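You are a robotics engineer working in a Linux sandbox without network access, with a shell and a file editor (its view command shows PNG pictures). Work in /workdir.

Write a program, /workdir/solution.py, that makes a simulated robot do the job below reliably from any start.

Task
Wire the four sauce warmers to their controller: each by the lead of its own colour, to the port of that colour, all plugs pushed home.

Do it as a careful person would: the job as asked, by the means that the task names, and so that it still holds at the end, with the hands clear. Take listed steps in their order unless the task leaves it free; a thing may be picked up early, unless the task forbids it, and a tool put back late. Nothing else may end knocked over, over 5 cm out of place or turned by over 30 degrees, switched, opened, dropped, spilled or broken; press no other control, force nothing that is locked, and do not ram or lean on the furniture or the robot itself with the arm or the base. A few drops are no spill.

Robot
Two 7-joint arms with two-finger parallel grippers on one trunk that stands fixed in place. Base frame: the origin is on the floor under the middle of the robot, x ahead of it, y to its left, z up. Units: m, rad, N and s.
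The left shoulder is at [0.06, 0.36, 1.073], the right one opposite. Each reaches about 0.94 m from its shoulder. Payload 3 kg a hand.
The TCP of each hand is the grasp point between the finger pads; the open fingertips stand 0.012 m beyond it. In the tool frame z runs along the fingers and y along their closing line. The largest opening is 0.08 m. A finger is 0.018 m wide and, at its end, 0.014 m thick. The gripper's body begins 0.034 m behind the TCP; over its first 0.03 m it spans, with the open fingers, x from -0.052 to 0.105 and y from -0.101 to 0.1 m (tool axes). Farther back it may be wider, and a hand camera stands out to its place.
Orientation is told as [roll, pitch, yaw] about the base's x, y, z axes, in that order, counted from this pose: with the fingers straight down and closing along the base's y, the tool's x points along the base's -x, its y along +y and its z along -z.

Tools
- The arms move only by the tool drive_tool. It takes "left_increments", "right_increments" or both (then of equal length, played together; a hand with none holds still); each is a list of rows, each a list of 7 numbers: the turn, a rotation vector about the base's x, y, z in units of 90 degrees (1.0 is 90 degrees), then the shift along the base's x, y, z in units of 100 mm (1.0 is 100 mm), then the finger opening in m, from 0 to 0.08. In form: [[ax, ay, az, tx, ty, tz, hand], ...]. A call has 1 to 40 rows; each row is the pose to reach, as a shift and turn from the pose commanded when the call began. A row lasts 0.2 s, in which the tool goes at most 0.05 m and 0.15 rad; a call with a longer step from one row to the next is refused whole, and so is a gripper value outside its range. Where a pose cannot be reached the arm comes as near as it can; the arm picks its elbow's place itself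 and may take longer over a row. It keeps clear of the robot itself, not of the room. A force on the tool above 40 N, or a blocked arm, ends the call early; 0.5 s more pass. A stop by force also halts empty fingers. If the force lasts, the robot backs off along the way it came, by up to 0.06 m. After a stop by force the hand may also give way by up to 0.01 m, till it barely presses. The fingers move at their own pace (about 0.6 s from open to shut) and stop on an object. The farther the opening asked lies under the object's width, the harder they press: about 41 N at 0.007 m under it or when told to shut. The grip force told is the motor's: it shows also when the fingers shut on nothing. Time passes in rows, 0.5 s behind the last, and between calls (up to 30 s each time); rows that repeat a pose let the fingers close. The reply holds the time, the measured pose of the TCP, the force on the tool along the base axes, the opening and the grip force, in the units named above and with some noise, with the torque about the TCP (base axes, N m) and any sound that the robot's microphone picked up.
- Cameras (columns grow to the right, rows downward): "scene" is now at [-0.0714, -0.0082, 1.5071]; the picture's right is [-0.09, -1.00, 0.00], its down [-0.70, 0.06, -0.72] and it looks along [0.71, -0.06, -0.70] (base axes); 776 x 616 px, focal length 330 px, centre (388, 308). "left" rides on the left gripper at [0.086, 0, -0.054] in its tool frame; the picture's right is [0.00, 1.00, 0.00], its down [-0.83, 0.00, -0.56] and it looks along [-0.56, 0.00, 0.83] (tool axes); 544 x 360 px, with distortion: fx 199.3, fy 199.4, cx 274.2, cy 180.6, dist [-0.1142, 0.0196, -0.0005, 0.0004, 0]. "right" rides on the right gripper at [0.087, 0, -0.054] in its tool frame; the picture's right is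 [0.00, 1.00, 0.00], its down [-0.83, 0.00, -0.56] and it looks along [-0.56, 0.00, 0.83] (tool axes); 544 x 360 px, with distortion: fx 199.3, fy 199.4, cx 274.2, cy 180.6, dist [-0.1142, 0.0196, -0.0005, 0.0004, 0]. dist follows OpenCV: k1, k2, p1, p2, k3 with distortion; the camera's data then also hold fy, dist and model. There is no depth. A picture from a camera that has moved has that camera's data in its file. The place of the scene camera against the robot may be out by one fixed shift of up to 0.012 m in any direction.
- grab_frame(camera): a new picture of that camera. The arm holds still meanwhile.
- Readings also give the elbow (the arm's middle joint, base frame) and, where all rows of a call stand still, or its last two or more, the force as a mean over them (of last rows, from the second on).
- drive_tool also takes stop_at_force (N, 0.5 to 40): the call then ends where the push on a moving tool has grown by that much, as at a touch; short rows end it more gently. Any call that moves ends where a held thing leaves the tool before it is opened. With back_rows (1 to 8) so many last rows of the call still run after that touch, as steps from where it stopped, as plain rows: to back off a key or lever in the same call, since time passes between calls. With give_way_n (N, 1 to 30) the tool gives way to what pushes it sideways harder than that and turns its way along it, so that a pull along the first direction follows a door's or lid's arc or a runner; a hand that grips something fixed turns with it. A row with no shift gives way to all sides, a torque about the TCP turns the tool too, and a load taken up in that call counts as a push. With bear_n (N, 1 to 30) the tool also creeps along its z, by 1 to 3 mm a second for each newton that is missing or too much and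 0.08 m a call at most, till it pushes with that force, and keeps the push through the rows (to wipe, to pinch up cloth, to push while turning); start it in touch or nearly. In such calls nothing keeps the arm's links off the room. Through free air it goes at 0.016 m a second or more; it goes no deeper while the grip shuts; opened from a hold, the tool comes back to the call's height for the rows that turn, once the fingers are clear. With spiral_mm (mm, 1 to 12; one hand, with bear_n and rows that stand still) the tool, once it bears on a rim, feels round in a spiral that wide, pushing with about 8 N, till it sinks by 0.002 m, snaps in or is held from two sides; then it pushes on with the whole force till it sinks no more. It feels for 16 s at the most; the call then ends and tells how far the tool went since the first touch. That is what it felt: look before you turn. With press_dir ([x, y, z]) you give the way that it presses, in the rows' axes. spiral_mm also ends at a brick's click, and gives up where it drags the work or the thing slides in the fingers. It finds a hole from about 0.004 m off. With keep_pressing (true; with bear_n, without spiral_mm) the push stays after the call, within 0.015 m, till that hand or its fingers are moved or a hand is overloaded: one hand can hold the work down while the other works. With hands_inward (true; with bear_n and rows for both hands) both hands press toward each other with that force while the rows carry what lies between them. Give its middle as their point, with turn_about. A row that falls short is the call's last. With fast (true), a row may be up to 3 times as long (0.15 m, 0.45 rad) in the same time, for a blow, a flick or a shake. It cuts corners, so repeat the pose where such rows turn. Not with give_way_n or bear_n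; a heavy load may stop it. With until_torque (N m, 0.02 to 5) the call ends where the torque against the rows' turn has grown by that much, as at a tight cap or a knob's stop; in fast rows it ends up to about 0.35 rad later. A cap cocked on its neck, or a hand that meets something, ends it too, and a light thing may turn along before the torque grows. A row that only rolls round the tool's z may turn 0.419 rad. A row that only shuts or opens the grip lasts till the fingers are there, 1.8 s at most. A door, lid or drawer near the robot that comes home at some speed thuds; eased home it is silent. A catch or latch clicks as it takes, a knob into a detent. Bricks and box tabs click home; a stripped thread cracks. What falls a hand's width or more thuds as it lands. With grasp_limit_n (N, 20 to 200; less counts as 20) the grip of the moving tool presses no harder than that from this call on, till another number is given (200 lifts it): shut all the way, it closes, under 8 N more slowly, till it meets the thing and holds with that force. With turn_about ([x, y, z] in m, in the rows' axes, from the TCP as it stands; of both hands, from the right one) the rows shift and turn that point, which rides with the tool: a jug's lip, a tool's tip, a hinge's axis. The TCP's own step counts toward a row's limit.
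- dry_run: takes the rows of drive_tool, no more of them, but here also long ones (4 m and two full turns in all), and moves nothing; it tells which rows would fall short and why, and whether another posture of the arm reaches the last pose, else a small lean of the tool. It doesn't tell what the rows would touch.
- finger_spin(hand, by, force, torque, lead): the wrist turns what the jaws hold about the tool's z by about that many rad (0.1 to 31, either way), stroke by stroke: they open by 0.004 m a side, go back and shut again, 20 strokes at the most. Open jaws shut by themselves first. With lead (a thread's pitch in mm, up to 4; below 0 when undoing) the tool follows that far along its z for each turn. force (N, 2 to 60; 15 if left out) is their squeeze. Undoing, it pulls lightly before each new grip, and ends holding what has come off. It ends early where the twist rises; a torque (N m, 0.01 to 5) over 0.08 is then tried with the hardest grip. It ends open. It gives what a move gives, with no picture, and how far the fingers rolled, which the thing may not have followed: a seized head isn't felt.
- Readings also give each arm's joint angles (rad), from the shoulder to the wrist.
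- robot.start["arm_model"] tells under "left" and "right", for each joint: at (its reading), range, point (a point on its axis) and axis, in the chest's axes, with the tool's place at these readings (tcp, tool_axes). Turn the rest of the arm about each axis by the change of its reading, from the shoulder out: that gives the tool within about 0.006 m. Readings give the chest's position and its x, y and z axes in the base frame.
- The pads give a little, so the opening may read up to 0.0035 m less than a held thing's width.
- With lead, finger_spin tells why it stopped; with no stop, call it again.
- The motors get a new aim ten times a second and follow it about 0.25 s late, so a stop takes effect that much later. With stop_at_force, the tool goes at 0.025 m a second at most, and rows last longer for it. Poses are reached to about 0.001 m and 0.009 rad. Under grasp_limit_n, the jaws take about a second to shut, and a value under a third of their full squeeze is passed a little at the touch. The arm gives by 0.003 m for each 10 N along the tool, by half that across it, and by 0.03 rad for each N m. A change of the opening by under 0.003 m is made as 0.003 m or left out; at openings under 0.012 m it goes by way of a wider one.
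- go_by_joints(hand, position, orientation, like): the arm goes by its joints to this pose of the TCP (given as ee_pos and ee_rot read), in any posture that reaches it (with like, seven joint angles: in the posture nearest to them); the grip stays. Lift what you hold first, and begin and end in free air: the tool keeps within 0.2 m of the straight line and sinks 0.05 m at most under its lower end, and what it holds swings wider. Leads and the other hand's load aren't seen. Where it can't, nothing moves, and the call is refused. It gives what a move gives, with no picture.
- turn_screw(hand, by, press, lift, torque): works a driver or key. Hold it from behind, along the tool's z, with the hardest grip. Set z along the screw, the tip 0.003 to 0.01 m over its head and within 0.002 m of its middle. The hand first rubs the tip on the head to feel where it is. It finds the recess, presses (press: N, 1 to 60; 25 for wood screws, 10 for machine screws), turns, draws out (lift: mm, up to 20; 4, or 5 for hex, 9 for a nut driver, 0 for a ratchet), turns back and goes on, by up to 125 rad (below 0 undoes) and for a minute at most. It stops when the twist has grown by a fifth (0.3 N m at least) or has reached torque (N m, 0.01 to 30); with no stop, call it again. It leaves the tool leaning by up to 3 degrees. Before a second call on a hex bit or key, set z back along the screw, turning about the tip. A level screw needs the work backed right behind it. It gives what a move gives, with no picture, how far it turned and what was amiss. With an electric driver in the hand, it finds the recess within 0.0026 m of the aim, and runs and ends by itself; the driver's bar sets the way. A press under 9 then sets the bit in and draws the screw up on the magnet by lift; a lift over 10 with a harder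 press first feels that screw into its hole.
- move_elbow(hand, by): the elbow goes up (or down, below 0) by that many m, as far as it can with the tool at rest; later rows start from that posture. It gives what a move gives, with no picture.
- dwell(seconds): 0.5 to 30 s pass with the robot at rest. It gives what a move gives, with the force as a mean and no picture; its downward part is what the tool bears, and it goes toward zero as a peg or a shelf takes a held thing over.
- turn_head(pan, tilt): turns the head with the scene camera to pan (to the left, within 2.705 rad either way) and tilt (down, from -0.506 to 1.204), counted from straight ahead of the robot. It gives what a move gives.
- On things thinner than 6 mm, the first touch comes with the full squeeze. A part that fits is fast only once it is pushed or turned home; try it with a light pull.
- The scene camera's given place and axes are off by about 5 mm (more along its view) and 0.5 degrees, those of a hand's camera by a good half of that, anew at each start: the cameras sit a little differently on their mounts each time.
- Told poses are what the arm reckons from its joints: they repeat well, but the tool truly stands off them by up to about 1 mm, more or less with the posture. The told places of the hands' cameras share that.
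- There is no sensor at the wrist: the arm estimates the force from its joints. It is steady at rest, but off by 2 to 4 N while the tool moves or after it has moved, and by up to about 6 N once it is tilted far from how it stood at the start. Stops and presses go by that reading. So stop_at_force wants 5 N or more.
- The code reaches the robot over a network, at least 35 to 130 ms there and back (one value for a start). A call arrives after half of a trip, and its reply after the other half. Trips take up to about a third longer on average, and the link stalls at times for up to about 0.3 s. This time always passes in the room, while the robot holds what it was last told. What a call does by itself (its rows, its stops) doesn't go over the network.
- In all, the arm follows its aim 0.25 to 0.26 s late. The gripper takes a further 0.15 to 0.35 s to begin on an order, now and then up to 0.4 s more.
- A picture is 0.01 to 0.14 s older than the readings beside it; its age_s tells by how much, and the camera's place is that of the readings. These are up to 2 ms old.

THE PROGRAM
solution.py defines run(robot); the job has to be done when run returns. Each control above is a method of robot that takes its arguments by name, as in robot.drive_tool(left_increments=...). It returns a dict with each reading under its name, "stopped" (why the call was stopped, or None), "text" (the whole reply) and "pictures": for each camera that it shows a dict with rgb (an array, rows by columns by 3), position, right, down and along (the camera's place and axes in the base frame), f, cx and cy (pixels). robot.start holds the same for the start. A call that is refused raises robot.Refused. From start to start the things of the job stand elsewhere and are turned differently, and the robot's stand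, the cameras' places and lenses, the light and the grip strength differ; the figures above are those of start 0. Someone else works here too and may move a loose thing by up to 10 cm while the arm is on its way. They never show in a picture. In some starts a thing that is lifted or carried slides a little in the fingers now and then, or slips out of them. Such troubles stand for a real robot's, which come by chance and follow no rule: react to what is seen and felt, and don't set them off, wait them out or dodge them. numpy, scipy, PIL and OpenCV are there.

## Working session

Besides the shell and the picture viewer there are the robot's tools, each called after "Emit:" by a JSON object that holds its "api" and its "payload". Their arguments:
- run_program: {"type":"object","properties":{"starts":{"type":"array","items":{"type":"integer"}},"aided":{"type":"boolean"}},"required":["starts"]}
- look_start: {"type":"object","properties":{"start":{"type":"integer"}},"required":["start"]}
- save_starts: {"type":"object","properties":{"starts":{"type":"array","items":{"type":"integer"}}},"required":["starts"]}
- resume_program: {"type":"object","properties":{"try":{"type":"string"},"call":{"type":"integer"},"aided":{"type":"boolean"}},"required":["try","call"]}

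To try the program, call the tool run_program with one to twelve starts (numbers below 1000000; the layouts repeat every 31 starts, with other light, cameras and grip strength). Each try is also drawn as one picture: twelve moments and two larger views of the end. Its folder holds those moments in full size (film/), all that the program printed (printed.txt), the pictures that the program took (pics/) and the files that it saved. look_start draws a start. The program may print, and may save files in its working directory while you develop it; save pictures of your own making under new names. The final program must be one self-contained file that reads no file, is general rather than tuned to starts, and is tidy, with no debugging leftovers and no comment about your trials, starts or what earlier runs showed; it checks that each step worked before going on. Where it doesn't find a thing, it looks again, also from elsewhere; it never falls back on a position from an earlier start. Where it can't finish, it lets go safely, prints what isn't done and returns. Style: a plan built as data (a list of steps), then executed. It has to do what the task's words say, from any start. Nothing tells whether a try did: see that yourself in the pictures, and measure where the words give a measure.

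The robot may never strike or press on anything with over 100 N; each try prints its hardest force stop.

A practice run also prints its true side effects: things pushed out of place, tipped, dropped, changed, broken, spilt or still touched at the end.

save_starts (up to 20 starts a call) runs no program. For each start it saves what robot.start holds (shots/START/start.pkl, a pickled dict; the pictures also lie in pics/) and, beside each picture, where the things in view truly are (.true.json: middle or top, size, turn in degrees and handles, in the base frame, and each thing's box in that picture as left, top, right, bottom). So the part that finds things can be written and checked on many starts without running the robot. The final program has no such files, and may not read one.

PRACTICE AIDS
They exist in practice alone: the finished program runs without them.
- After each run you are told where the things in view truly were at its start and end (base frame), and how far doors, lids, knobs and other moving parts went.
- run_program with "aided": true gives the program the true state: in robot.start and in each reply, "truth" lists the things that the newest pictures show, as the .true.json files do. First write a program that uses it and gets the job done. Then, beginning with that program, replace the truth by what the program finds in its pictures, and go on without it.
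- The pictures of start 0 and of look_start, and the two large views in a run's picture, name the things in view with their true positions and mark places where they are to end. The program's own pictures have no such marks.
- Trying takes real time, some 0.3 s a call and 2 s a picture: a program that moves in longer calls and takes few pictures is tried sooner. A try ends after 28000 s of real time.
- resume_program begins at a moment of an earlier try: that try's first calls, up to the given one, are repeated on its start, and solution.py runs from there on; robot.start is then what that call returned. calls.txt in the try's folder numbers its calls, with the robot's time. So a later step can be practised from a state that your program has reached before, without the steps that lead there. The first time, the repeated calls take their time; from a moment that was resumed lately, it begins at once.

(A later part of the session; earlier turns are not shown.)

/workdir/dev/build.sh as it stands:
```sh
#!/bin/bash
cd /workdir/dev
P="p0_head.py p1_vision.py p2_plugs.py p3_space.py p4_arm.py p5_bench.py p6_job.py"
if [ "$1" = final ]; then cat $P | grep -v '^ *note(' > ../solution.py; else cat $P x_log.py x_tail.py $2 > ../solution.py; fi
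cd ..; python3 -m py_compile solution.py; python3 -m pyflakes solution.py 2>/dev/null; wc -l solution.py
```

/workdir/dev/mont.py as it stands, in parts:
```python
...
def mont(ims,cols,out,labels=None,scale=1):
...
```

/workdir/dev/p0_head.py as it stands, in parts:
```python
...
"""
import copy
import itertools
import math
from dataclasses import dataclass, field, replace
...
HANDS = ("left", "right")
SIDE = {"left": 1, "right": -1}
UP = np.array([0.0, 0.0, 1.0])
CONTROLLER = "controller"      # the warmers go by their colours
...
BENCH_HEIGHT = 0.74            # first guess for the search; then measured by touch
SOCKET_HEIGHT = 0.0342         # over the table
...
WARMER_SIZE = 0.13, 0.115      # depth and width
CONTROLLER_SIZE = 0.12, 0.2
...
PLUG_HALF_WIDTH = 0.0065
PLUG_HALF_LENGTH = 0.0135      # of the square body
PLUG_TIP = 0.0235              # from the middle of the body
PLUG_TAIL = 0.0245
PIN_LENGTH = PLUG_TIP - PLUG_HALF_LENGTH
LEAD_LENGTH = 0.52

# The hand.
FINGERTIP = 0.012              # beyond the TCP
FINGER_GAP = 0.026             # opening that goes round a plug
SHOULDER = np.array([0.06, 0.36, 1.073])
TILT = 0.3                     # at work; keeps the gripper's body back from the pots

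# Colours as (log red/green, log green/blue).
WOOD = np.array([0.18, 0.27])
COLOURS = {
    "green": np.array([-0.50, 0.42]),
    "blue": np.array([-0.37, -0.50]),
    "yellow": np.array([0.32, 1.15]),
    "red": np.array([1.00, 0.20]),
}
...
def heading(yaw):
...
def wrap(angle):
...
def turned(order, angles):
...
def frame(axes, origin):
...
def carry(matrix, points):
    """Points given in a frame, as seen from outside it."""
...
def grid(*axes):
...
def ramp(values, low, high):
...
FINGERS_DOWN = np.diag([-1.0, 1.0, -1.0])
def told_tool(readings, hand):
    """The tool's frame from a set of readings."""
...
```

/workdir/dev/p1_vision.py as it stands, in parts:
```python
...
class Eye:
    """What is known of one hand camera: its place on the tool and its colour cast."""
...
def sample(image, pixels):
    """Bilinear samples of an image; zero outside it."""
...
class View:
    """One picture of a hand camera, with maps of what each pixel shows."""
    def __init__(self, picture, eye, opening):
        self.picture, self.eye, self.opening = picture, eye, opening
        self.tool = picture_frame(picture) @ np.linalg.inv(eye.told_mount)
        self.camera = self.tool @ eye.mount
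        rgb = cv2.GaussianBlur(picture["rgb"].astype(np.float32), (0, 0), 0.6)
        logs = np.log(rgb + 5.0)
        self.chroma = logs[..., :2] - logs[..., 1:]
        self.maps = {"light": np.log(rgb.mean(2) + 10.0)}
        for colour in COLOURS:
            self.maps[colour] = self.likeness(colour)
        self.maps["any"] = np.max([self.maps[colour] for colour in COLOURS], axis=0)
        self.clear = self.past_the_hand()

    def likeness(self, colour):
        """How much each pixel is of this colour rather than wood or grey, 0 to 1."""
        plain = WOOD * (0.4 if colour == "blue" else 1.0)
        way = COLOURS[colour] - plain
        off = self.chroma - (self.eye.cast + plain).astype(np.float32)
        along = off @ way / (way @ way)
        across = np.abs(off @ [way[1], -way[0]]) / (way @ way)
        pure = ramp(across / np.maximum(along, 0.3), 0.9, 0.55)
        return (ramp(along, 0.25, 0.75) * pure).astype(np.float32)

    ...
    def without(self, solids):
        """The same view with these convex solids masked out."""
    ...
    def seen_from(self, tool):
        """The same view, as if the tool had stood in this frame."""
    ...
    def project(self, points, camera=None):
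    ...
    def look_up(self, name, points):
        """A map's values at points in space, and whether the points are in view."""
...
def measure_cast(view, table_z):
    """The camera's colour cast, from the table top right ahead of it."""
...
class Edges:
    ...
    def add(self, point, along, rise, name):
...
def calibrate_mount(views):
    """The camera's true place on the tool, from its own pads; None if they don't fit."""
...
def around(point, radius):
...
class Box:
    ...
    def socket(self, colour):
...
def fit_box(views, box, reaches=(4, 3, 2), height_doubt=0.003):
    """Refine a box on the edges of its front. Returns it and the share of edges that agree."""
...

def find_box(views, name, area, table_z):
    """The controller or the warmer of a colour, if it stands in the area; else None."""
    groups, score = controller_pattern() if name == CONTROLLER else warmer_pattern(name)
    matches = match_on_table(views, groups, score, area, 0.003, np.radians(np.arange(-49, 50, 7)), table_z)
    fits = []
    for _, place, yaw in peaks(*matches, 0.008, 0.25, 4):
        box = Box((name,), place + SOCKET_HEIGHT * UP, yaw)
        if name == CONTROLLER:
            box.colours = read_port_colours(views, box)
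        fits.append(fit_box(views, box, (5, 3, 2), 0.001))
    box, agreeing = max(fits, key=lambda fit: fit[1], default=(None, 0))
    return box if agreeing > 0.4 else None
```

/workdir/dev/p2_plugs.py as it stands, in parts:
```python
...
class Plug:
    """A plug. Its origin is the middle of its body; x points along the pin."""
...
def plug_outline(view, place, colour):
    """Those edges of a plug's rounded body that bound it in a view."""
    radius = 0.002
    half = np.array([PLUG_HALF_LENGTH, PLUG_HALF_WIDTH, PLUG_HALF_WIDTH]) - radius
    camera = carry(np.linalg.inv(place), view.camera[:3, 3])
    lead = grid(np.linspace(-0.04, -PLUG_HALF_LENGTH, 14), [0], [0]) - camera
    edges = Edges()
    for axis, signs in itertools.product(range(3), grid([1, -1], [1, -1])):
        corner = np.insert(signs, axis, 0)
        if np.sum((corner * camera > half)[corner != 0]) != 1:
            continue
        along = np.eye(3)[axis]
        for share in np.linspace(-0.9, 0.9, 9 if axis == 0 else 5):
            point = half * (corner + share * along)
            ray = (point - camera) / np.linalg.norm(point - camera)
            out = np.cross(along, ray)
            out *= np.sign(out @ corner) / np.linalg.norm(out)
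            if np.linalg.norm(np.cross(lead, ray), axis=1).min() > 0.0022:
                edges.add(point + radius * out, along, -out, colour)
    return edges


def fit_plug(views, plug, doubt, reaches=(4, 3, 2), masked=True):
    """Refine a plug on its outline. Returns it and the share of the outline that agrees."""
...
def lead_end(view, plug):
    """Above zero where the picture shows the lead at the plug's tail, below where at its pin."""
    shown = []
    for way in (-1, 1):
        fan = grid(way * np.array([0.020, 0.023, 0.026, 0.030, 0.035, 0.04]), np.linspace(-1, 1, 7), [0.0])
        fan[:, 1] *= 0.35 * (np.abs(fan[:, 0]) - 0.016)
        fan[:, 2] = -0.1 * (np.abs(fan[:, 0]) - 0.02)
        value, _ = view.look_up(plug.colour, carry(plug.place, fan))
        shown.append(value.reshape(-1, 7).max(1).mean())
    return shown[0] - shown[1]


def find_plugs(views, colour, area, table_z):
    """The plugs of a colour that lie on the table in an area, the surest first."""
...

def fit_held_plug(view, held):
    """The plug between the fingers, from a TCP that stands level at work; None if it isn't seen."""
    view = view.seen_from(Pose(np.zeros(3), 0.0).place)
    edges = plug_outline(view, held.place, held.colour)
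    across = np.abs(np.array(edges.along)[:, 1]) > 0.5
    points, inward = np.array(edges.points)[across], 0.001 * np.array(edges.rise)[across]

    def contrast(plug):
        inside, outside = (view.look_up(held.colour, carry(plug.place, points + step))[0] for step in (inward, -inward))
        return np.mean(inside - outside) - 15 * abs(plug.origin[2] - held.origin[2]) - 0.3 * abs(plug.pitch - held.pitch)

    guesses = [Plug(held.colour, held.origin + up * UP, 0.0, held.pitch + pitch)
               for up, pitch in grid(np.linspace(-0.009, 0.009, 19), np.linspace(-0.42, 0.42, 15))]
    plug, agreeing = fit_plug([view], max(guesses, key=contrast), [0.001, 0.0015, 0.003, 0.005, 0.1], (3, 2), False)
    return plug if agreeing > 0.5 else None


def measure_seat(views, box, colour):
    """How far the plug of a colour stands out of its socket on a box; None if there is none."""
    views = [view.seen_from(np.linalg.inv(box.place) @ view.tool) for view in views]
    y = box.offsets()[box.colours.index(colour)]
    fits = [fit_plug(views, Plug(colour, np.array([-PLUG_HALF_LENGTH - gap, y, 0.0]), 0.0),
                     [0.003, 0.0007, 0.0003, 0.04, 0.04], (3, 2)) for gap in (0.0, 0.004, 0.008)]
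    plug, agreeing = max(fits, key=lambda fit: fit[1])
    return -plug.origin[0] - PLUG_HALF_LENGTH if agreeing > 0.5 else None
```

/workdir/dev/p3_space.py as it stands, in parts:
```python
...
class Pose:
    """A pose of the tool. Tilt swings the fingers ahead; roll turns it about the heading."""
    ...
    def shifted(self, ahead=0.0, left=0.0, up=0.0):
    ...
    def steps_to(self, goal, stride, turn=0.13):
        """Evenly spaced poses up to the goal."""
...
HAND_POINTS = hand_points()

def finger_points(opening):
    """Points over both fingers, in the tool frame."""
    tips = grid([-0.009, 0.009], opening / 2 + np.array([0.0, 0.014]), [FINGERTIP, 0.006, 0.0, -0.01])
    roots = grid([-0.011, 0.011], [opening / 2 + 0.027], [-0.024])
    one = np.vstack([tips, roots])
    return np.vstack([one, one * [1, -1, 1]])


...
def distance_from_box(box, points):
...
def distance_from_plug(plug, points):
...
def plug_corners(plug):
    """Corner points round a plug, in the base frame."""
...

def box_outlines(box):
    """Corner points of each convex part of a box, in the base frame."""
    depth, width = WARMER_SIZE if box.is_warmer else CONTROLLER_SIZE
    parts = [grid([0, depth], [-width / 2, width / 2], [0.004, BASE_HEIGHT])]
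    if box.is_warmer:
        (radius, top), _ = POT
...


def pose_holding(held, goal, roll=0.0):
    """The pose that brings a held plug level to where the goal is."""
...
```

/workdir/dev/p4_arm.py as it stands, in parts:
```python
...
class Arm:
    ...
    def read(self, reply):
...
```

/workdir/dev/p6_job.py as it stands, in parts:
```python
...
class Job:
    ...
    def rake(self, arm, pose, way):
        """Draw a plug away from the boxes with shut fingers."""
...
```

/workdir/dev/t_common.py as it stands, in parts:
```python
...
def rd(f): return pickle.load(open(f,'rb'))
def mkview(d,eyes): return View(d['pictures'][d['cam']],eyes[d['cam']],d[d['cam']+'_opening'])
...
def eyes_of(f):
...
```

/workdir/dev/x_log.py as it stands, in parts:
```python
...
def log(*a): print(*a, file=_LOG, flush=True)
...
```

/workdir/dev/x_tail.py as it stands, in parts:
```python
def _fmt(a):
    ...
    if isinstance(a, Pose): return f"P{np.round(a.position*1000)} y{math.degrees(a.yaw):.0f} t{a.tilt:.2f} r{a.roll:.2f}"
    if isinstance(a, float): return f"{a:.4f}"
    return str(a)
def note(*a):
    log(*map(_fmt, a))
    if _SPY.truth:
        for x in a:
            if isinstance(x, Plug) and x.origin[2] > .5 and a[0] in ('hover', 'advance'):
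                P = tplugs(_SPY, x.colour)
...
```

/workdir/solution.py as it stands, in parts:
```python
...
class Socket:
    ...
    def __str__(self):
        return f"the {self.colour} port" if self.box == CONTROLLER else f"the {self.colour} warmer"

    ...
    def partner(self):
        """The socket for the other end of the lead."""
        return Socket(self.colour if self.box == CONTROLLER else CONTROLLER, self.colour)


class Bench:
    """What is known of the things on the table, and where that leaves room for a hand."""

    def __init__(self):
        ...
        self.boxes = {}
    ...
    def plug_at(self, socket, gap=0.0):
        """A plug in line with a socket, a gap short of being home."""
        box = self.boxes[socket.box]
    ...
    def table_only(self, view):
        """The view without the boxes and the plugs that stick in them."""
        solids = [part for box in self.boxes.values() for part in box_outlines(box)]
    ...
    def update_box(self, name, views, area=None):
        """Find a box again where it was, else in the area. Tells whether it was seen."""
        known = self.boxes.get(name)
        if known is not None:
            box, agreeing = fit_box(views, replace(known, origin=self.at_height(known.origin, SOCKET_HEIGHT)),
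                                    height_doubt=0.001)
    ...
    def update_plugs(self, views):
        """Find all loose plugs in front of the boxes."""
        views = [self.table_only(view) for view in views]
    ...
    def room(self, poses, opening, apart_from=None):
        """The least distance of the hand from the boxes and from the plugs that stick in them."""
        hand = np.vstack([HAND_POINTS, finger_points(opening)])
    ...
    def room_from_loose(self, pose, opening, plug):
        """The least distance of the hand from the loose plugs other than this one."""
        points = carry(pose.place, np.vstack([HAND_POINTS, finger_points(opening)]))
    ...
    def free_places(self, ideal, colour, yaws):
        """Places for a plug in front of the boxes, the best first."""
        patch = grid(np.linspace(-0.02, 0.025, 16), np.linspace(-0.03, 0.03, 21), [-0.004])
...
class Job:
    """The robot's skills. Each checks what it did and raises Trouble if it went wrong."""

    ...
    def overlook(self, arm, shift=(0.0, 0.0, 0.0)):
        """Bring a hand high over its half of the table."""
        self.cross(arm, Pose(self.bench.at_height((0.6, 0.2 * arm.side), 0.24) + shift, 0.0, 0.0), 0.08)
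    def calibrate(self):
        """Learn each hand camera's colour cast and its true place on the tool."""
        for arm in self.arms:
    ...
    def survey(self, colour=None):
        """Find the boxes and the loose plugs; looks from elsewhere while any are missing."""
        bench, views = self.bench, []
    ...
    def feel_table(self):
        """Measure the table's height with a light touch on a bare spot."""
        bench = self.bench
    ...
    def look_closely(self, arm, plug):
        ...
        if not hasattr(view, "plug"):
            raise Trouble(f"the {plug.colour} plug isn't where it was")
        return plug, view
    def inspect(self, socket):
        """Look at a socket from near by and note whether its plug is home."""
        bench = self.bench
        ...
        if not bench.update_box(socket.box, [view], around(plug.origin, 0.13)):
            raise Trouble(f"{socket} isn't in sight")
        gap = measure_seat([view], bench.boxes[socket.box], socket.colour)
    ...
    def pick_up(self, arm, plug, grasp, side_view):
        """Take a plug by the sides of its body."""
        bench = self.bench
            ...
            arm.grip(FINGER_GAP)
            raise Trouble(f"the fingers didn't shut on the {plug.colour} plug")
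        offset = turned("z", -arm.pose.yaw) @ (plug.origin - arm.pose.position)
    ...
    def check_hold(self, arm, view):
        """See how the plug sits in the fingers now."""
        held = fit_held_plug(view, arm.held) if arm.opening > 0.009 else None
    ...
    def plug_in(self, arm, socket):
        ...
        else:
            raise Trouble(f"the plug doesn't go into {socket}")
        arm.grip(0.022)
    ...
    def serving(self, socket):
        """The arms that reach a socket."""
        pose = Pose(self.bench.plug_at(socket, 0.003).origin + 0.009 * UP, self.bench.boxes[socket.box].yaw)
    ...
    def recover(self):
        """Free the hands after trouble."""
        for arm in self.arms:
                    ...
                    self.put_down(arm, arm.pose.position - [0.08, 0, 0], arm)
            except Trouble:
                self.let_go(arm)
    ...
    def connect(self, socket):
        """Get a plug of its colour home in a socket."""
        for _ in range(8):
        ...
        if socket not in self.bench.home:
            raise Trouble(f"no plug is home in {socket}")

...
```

```bash
cd /workdir/dev && mkdir -p v1 && cp p*.py v1/
python3 - <<'E'
import re
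s=open('p2_plugs.py').read()
a=s.index('def fit_held_plug'); b=s.index('def measure_seat')
s=s[:a]+'''def measure_slip(view, hold):
    """How much higher than thought a plug sits in the fingers; None if it isn't seen there.

    The camera looks at the plug's rear, which is wide down to its lower edge and thin below.
    """
    view = view.seen_from(Pose(np.zeros(3), 0.0, hold.tilt).place)
    step = 0.00025
    heights = np.arange(0.016, -0.02, -step)
    rear = grid([-PLUG_HALF_LENGTH], np.arange(-0.009, 0.0091, 0.0005), heights) + hold.offset
    width = 0.0005 * view.look_up(hold.colour, rear)[0].reshape(-1, len(heights)).sum(0)
    body = ramp(width, 0.0075, 0.0115)
    score, row = max((body[row - 24:row].mean() - 0.5 * body[row:row + 12].mean(), row)
                     for row in range(24, len(heights) - 12))
    edge = heights[row - 8] - step * body[row - 8:row + 8].sum()
    return edge + PLUG_HALF_WIDTH - PLUG_ROUNDING if score > 0.7 else None


'''+s[b:]
s=s.replace('''    radius = 0.002
    half = np.array([PLUG_HALF_LENGTH, PLUG_HALF_WIDTH, PLUG_HALF_WIDTH]) - radius''','''    half = np.array([PLUG_HALF_LENGTH, PLUG_HALF_WIDTH, PLUG_HALF_WIDTH]) - PLUG_ROUNDING''').replace('point + radius * out','point + PLUG_ROUNDING * out')
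s+='''

def seen_colour(views, name, points):
    """The most of a colour that any of the views shows at each point."""
    return np.max([np.multiply(*view.look_up(name, points)) for view in views], axis=0)


def trace_lead(views, plug, length, table_z):
    """Follow a lead from a plug's tail. Returns spots on it, each heading back to the plug."""
    step, ahead = 0.004, np.arange(0.002, 0.03, 0.002)
    point = plug.origin - PLUG_TAIL * heading(plug.yaw)
    yaw, spots, lost = plug.yaw, [], 0
    while len(spots) * step < length and lost < 7:
        point[2] = max(table_z + LEAD_RADIUS, point[2] - 0.35 * step)
        turns, bends = grid(np.linspace(-0.4, 0.4, 9), np.linspace(-36, 36, 9)).T
        yaws = yaw + turns[:, None] + bends[:, None] * ahead
        arcs = point - 0.002 * np.cumsum(np.stack([np.cos(yaws), np.sin(yaws), 0 * yaws], -1), axis=1)
        shown = seen_colour(views, plug.colour, arcs)
        best = np.argmax(shown.mean(1) - 0.25 * np.abs(turns) - 0.002 * np.abs(bends))
        point, yaw = arcs[best, 1], yaws[best, 1]
        lost = 0 if shown[best, 1] > 0.3 else lost + 1
        spots.append(Plug(plug.colour, point.copy(), yaw))
    return spots[:len(spots) - lost]


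def find_table_edge(views, table_z):
    """Two points on the near edge of the table, which is lighter than the floor."""
    def contrast(ends):
        line = np.linspace([ends[0], -0.35, table_z], [ends[1], 0.35, table_z], 60)
        steps = []
        for view in views:
            (top, on), (floor, off) = (view.look_up("light", line + [x, 0, 0]) for x in (0.004, -0.004))
            steps.extend(np.clip(top - floor, -0.3, 0.3)[on & off])
        return np.sum(steps)

    guesses = grid(np.arange(0.42, 0.62, 0.004), np.arange(-0.04, 0.041, 0.005)) @ [[1, 1], [-1, 1]]
    right, left = max(guesses, key=contrast)
    return np.array([right, -0.35, table_z]), np.array([left, 0.35, table_z])
'''
open('p2_plugs.py','w').write(s)

s=open('p0_head.py').read()
s=s.replace('''PLUG_TAIL = 0.0245
''','''PLUG_TAIL = 0.0245
PLUG_ROUNDING = 0.002
''').replace('''LEAD_LENGTH = 0.52
''','''LEAD_LENGTH = 0.51
LEAD_RADIUS = 0.002
''').replace('''FINGER_GAP = 0.026             # opening that goes round a plug
''','''FINGER_GAP = 0.022             # opening that goes round a plug
''').replace('''
# Colours as''','''TRAVEL_HEIGHT = 0.17           # of the TCP over the table; clears the pots

# Shifts of the places from which the hands look over the table: ahead, outward, up.
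VANTAGE_SHIFTS = (0.0, 0.0, 0.0), (0.02, 0.2, 0.0), (-0.05, 0.09, -0.04), (0.04, -0.07, -0.05)

# Colours as''')
open('p0_head.py','w').write(s)

s=open('p3_space.py').read()
a=s.index('def pose_holding')
s=s[:a]+'''def footprint(box):
    """Points over the middle of a box's base, in the base frame."""
    depth, width = WARMER_SIZE if box.is_warmer else CONTROLLER_SIZE
    return carry(box.place, grid(depth * np.linspace(0.1, 0.9, 5), width * np.linspace(-0.4, 0.4, 5), [0.0]))


@dataclass(frozen=True)
class Grasp:
    """A way to take a plug or a lead off the table."""
    along: float = 0.0          # where the fingers meet it, from its middle toward the pin
    turn: float = 0.0           # of the hand against it; it swings into line as the fingers shut
    tilt: float = TILT
    roll: float = 0.0
    clearance: float = 0.001    # of the fingertips over what it lies on

    @property
    def opening(self):
        return FINGER_GAP * (1 + abs(math.tan(self.turn)))

    @property
    def backward(self):
        return math.cos(self.turn) < 0

    @property
    def reach(self):
        """How far beyond the TCP the plug's axis comes to lie."""
        place = Pose(np.zeros(3), 0.0, self.tilt, self.roll).place
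        lowest = carry(place, finger_points(self.opening))[:, 2].min()
        return (self.clearance - PLUG_HALF_WIDTH - lowest) / -place[2, 2]

    def pose(self, plug):
        pose = Pose(plug.origin + self.along * heading(plug.yaw), plug.yaw + self.turn, self.tilt, self.roll)
        return replace(pose, position=pose.position - self.reach * pose.place[:3, 2])


@dataclass(frozen=True)
class Hold:
    """How a plug sits in the fingers, or hangs from them by its lead."""
    colour: str
    offset: np.ndarray          # of its middle from the TCP: ahead, left, up
    tilt: float                 # of the tool when the plug is level
    backward: bool = False      # the pin points at the camera
    by_lead: bool = False

    def pose(self, plug, roll=0.0):
        """The pose that brings the held plug to where this one is."""
        yaw = plug.yaw + math.pi * self.backward
        return Pose(plug.origin - turned("ZX", [yaw, roll]) @ self.offset, yaw, self.tilt, roll)


def plain_hold(colour):
    """The hold that the plain grasp gives."""
    return Hold(colour, Grasp().reach * np.array([math.sin(TILT), 0.0, -math.cos(TILT)]), TILT)
'''
s=s.replace('''def finger_points(opening):''','''@functools.lru_cache(maxsize=64)
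def finger_points(opening):''')
open('p3_space.py','w').write(s)

s=open('p0_head.py').read()
s=s.replace('import copy\n','import copy\nimport functools\n')
open('p0_head.py','w').write(s)

s=open('p1_vision.py').read()
s=s.replace('''def find_box(views, name, area, table_z):
    """The controller or the warmer of a colour, if it stands in the area; else None."""''','''def find_boxes(views, name, area, table_z):
    """What looks like the controller or the warmer of a colour in an area, the surest first."""''')
s=s.replace('''    box, agreeing = max(fits, key=lambda fit: fit[1], default=(None, 0))
    return box if agreeing > 0.4 else None''','''    return [box for box, agreeing in sorted(fits, key=lambda fit: -fit[1]) if agreeing > 0.4]''')
open('p1_vision.py','w').write(s)
E
cat > t_trace.py <<'E'
from t_common import *
ims=[];lab=[]
res=.0015
X,Y=np.meshgrid(np.arange(.88,.44,-res),np.arange(.5,-.5,-res),indexing='ij'); P=np.dstack([X,Y,0*X+.742])
px=lambda p:(int(round((.5-p[1])/res)),int(round((.88-p[0])/res)))
for run,n in (('012_start0',47),('012_start0',87),('012_start0',151),('012_start2',6),('012_start2',90),('012_start20',6),('012_start20',120),('012_start3',150),('014_start12',6)):
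    E=eyes_of('/workdir/runs/'+run) if glob.glob('/workdir/runs/'+run+'/eyes.pkl') else None
    V={}
    for f in sorted(glob.glob('/workdir/runs/'+run+'/p[0-9]*.pkl')):
        if int(f.split('/p')[-1][:3])<n-1 and n>6: continue
        d=rd(f); h=d['cam']
        if abs(d[h+'_ee_pos'][2]-.98)>.015 or abs(d[h+'_ee_rot'][1])>.1: continue
        if E is None: E={k:Eye(rd('/workdir/shots/%s/start.pkl'%run.split('start')[1]),k) for k in HANDS}
        V[h]=mkview(d,E)
        if len(V)==2: break
    if len(V)<2: continue
    views=list(V.values())
    top={h:cv2.remap(v.picture['rgb'],*v.project(P).astype(np.float32).transpose(2,0,1),cv2.INTER_CUBIC) for h,v in V.items()}
    im=np.ascontiguousarray(np.where((Y>0)[...,None],top['left'],top['right']))
    t=time.time(); e=find_table_edge(views,.74); t1=time.time()-t
    cv2.line(im,px(e[0]),px(e[1]),(255,0,255),1)
    for c in COLOURS:
        for p in find_plugs(views,c,(.45,.76,-.45,.45),.74)[:1]:
            t=time.time(); S=trace_lead(views,p,.55,.74)
            for q in S[::2]: cv2.circle(im,px(q.origin),1,(255,255,255),-1)
            cv2.circle(im,px(p.origin),5,(0,255,255),1)
    ims.append(im); lab.append(run+' %d'%n); print(run,e[0][0],e[1][0],round(t1,2),round(time.time()-t,2))
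mont(ims,3,'a.png',lab)
E
python3 t_trace.py
```

```text
012_start0 0.552 0.552 0.21 0.04
012_start0 0.547 0.557 0.2 0.04
012_start0 0.547 0.557 0.21 0.01
012_start2 0.5 0.5 0.19 0.04
012_start2 0.5 0.5 0.2 0.05
012_start20 0.5 0.5 0.2 0.04
012_start20 0.5 0.5 0.19 0.05
012_start3 0.552 0.552 0.19 0.02
014_start12 0.5 0.5 0.19 0.04
```

View /workdir/dev/a.png

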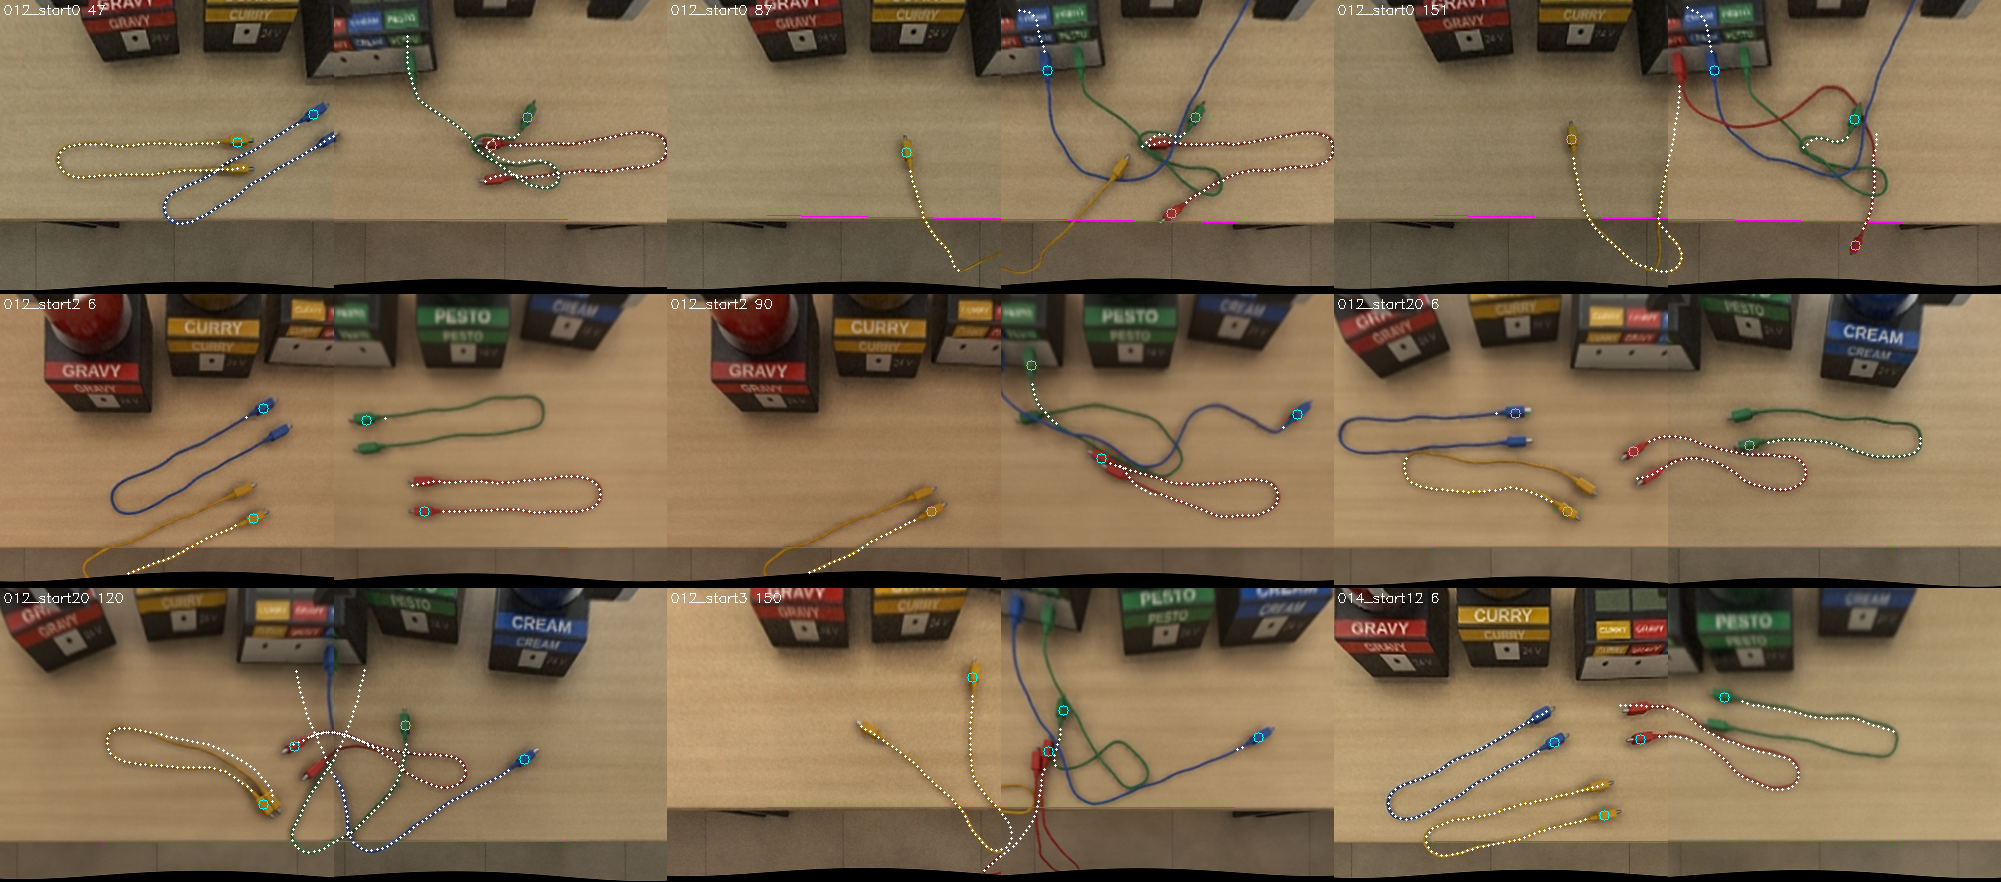

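```bash
cd /workdir/dev && python3 - <<'E'
s=open('p1_vision.py').read()
s=s.replace('''            self.maps[colour] = self.likeness(colour)
''','''            self.maps[colour] = self.likeness(colour, WOOD * (0.4 if colour == "blue" else 1.0), 0.25, 0.75)
            self.maps[colour + " lead"] = self.likeness(colour, WOOD, 0.15, 0.45)
''')
s=s.replace('''    def likeness(self, colour):
        """How much each pixel is of this colour rather than wood or grey, 0 to 1."""
        plain = WOOD * (0.4 if colour == "blue" else 1.0)
''','''    def likeness(self, colour, plain, least, full):
        """How much each pixel is of this colour rather than of the plain one, 0 to 1."""
''').replace('ramp(along, 0.25, 0.75) * pure','ramp(along, least, full) * pure')
open('p1_vision.py','w').write(s)
s=open('p2_plugs.py').read()
s=s.replace('''def seen_colour(views, name, points):
    """The most of a colour that any of the views shows at each point."""
    return np.max([np.multiply(*view.look_up(name, points)) for view in views], axis=0)''','''def seen_leads(views, colours, points):
    """How plainly any of the views shows a lead of these colours at each point, 0 to 1."""
    return np.max([np.multiply(*view.look_up(colour + " lead", points))
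                   for view in views for colour in colours], axis=0)''').replace('seen_colour(views, plug.colour, arcs)','seen_leads(views, [plug.colour], arcs)')
open('p2_plugs.py','w').write(s)
s=open('t_trace.py').read()
s=s.replace("    ims.append(im); lab","    m=np.dstack([seen_leads(views,['red','yellow'],P),seen_leads(views,['green','yellow'],P),seen_leads(views,['blue'],P)]); im=np.vstack([im[60:],(m[60:]*255).astype(np.uint8)])\n    ims.append(im); lab").replace("('012_start0',47),('012_start0',87),","").replace("('012_start20',120),","")
open('t_trace.py','w').write(s)
E
python3 t_trace.py >/dev/null
```

```text
(no output)
```

View /workdir/dev/a.png

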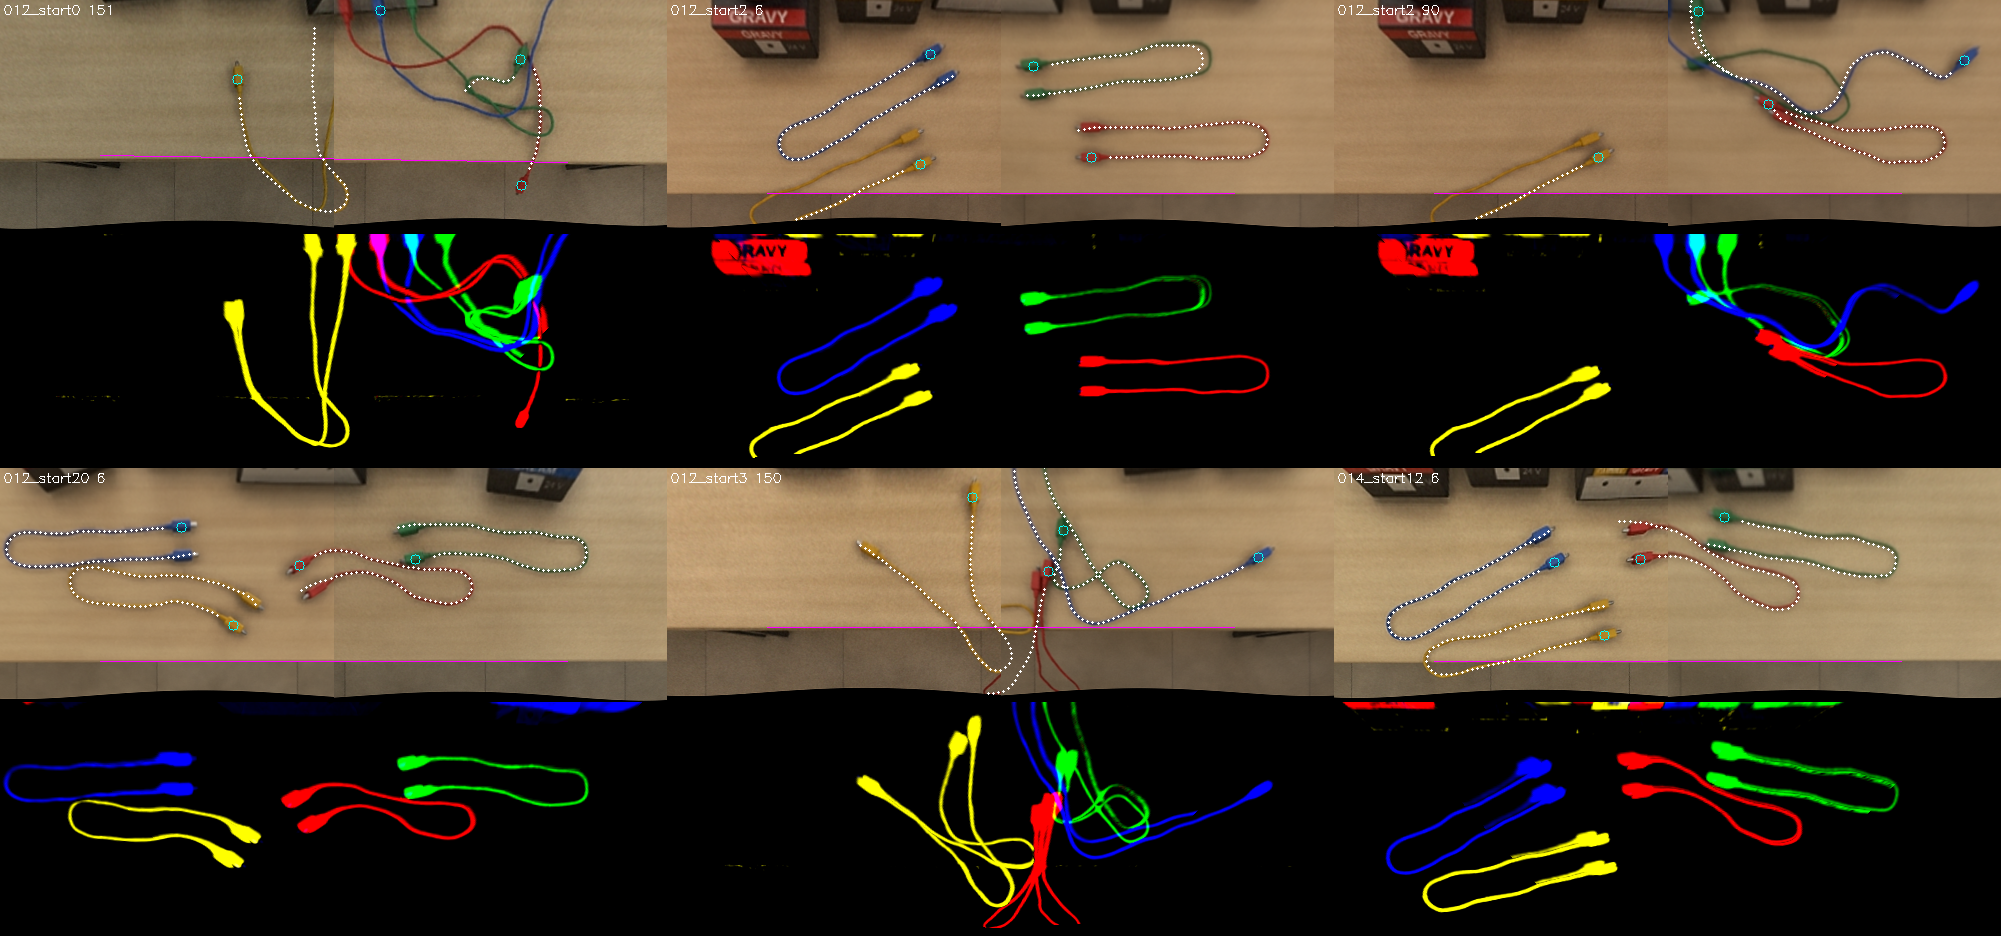

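```bash
cd /workdir/dev && python3 - <<'E'
s=open('p2_plugs.py').read()
a=s.index('def seen_leads'); b=s.index('def trace_lead')
s=s[:a]+'''def seen_leads(views, colours, points):
    """How plainly the nearest view shows a lead of these colours at each point, 0 to 1."""
    shown = np.zeros(points.shape[:-1])
    middle = points.reshape(-1, 3).mean(0)
    for view in sorted(views, key=lambda view: -np.linalg.norm(view.camera[:3, 3] - middle)):
        pixels = view.project(points)
        value = np.max([sample(view.maps[colour + " lead"], pixels) for colour in colours], axis=0)
        shown = np.where(sample(view.clear, pixels) > 0.99, value, shown)
    return shown


'''+s[b:]
s=s.replace('''        value, _ = view.look_up(plug.colour, carry(plug.place, fan))''','''        value, _ = view.look_up(plug.colour + " lead", carry(plug.place, fan))''')
open('p2_plugs.py','w').write(s)
E
cat > p4_arm.py <<'E'


# ---------------------------------------------------------------- arms

class Trouble(Exception):
    """Something didn't go as planned; the robot has to look again."""


class Arm:
    """One arm with its gripper and its camera."""

    def __init__(self, robot, hand):
        self.robot, self.hand, self.side = robot, hand, SIDE[hand]
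        self.eye = Eye(robot.start, hand)
        self.pose = Pose(np.zeros(3), 0.0)
        self.read(robot.start)
        self.asked_opening = min(self.opening, 0.08)
        self.hold = None            # how it holds a plug, if it does
        self.rest_joints = None     # its posture when it first stood at rest

    def read(self, reply):
        tool = told_tool(reply, self.hand)
        yaw, roll, pitch = Rotation.from_matrix(tool[:3, :3] @ FINGERS_DOWN).as_euler("ZXY")
        self.pose = Pose(tool[:3, 3], self.pose.yaw + wrap(yaw - self.pose.yaw), -pitch, roll)
        self.opening = reply[self.hand + "_opening"]
        self.force = np.array(reply[self.hand + "_wrist_force"])
        self.joints = np.array(reply[self.hand + "_joint angles"])

    def unwound(self, pose):
        """The same pose, with the count of turns that suits the wrist."""
        middle = -0.87 * self.side
        return replace(pose, yaw=middle + wrap(pose.yaw - middle))

    def spare_reach(self, pose):
        """Roughly how much farther the arm could stretch at this pose; below zero it falls short."""
        if abs(self.unwound(pose).yaw + 0.87 * self.side) > 2.9:
            return -1.0
        along = pose.place[:3, 2]
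        wrist = pose.position - 0.207 * along - SHOULDER * [1, self.side, 1]
        return 0.712 - math.hypot(wrist @ along, np.linalg.norm(np.cross(wrist, along)) - 0.088)

    def within_reach(self, pose):
        """The pose, drawn toward the shoulder as far as it has to be."""
        inward = (SHOULDER * [1, self.side, 1] - pose.position) * [1, 1, 0]
        nearer = [replace(pose, position=pose.position + share * inward) for share in np.arange(0, 0.4, 0.01)]
        return next((pose for pose in nearer if self.spare_reach(pose) > 0.01), pose)

    def can_follow(self, corners):
        """Whether the arm could go through these poses from where it is."""
        try:
            reply = self.robot.dry_run(**self.rows(self.path(corners, 0.3, 0.8)))
        except self.robot.Refused:
            return False
        return f"{self.hand} hand would fall short" not in reply

    def path(self, corners, stride, turn=0.13):
        """Poses along straight legs from the present pose through these."""
        corners = [self.unwound(pose) for pose in corners]
        legs = zip([self.pose, *corners], corners)
        return [pose for start, goal in legs for pose in start.steps_to(goal, stride, turn)]

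    def rows(self, poses):
        """The increments that lead from the present pose through these."""
        start = self.pose.place
        rows = []
        for pose in poses:
            turn = Rotation.from_matrix(pose.place[:3, :3] @ start[:3, :3].T).as_rotvec() / (math.pi / 2)
            shift = (pose.position - self.pose.position) / 0.1
            rows.append([float(value) for value in (*turn, *shift, self.asked_opening)])
        return {self.hand + "_increments": rows}

    def drive(self, poses, **options):
        try:
            reply = self.robot.drive_tool(**self.rows(poses), **options)
        except self.robot.Refused as refusal:
            raise Trouble(f"a move of the {self.hand} arm was refused: {refusal}")
        self.read(reply)
        return reply

    def follow(self, goal, stride, **options):
        """Move straight to a pose. Returns why the arm was stopped, if it was."""
        goal = self.unwound(goal)
        while True:
            poses = self.path([goal], stride)
            batch = poses[:20]
            stopped = self.drive(batch, **options)["stopped"]
            if stopped:
                return stopped
            if np.linalg.norm(self.pose.position - batch[-1].position) > 0.008 or abs(self.pose.yaw - batch[-1].yaw) > 0.08:
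                raise Trouble(f"the {self.hand} arm fell short")
            if len(batch) == len(poses):
                return None

    def go(self, goal, stride=0.04):
        """Move through free air."""
        stopped = self.follow(goal, stride)
        if stopped:
            raise Trouble(f"the {self.hand} arm was stopped: {stopped}")

    def feel(self, goal, force=8.0):
        """Move gently toward a pose till something is touched. Returns how far off it still is."""
        self.follow(goal, 0.004, stop_at_force=force)
        return np.linalg.norm(goal.position - self.pose.position)

    def haul(self, goal):
        """Move with a lead in tow, and slacken it if it catches on something."""
        start, slack = self.pose, self.force
        for _ in range(4):
            if not self.follow(goal, 0.02, stop_at_force=10.0):
                return
            note('haul stop', self.force - slack, self.opening)
            if self.opening < 0.009 and not self.hold.by_lead:
                raise Trouble(f"the {self.hold.colour} plug slipped out of the fingers")
            if np.linalg.norm(self.force - slack) > 8.0:
                break
        self.go(self.pose.steps_to(start, 0.04, 1.0)[0], 0.02)
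        raise Trouble(f"the {self.hold.colour} lead is caught")

    def nudge(self, shift):
        """Shift the aim as it stands, and let the arm settle."""
        return self.drive([replace(self.pose, position=self.pose.position + shift)] * 2)

    def grip(self, opening):
        self.asked_opening = opening
        self.drive([self.pose] * 2)

    def straighten(self):
        """At the resting place, undo any drift of the arm's posture."""
        if self.rest_joints is None:
            self.rest_joints = self.joints
        elif np.abs(self.joints - self.rest_joints).max() > 0.6:
            note('straighten', self.joints, self.rest_joints)
            with contextlib.suppress(self.robot.Refused):
                self.read(self.robot.go_by_joints(hand=self.hand, position=self.pose.position.tolist(),
                                                  orientation=[0.0, 0.0, 0.0], like=self.rest_joints.tolist()))

    def look(self):
        picture = self.robot.grab_frame(camera=self.hand)["pictures"][self.hand]
        return View(picture, self.eye, self.opening)
E
sed -i 's/^import copy$/import contextlib\nimport copy/' p0_head.py
cat > p5_bench.py <<'E'


# ---------------------------------------------------------------- the table

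@dataclass(frozen=True)
class Socket:
    box: str
    colour: str

    def __str__(self):
        return f"the {self.colour} port" if self.box == CONTROLLER else f"the {self.colour} warmer"

    @property
    def partner(self):
        """The socket for the other end of the lead."""
        return Socket(self.colour if self.box == CONTROLLER else CONTROLLER, self.colour)


class Bench:
    """What is known of the things on the table, and where that leaves room for a hand."""

    def __init__(self):
        self.table_z = BENCH_HEIGHT
        self.edge = None            # two points on the table's near edge
        self.boxes = {}
        self.loose = []             # plugs that lie on the table
        self.filled = set()         # sockets with a plug in them
        self.home = set()           # those of them where it is fully in
        self.views = []             # the latest ones, with the boxes masked out

    def at_height(self, point, height):
        return np.array([point[0], point[1], self.table_z + height])

    def from_edge(self, point):
        """How far a point lies in from the table's near edge."""
        right, left = self.edge
        return point[0] - np.interp(point[1], [right[1], left[1]], [right[0], left[0]])

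    def plug_at(self, socket, gap=0.0):
        """A plug in line with a socket, a gap short of being home."""
        box = self.boxes[socket.box]
        origin = box.socket(socket.colour) - heading(box.yaw) * (PLUG_HALF_LENGTH + gap)
        return Plug(socket.colour, origin, box.yaw)

    def loose_count(self, colour):
        return 2 - sum(socket.colour == colour for socket in self.filled)

    def others(self, plug):
        return [other for other in self.loose
                if other.colour != plug.colour or np.linalg.norm(other.origin - plug.origin) > 0.012]

    # -------- taking in pictures

    def table_only(self, view):
        """The view without the boxes and the plugs that stick in them."""
        solids = [part for box in self.boxes.values() for part in box_outlines(box)]
        return view.without(solids + [plug_corners(self.plug_at(socket)) for socket in self.filled])

    def update_box(self, name, views, area=None, tolerance=0.0):
        """Find a box again where it was, else in the area. Tells whether it was seen.

        A place that is known is kept unless the new one differs by more than the tolerance.
        """
        known = self.boxes.get(name)
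        found = self.refit(known, views) if known else []
        if area and not found:
            neighbours = [box for other, box in self.boxes.items() if other != name]
            found = [box for box in find_boxes(views, name, area, self.table_z)
                     if all(distance_from_box(other, footprint(box)).min() > 0 for other in neighbours)]
        if found and not known:
            self.boxes[name] = found[0]
        elif found and np.linalg.norm(footprint(found[0])[:5] - footprint(known)[:5], axis=1).max() > tolerance:
            note('box', name, known, '->', found[0])
            self.boxes[name] = replace(found[0], colours=known.colours)
        return bool(found)

    def refit(self, box, views):
        """The box where it was, or pushed a little back, if the views show it there."""
        for back in (0.0, 0.007, 0.014):
            origin = self.at_height(box.origin + back * heading(box.yaw), SOCKET_HEIGHT)
            fitted, agreeing = fit_box(views, replace(box, origin=origin), height_doubt=0.001)
            if agreeing > 0.5:
                return [fitted]
        return []

    def update_plugs(self, views):
        """Find all loose plugs in front of the boxes."""
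        self.views = [self.table_only(view) for view in views]
        fronts = np.array([box.origin for box in self.boxes.values()])
        area = (min(point[0] for point in self.edge) - 0.01, fronts[:, 0].max() + 0.03,
                fronts[:, 1].min() - 0.25, fronts[:, 1].max() + 0.25)
        self.loose = []
        for colour in COLOURS:
            if self.loose_count(colour):
                self.loose += find_plugs(self.views, colour, area, self.table_z)[:self.loose_count(colour)]

    def update_near(self, view, point):
        """Take in a close view of the things round a point."""
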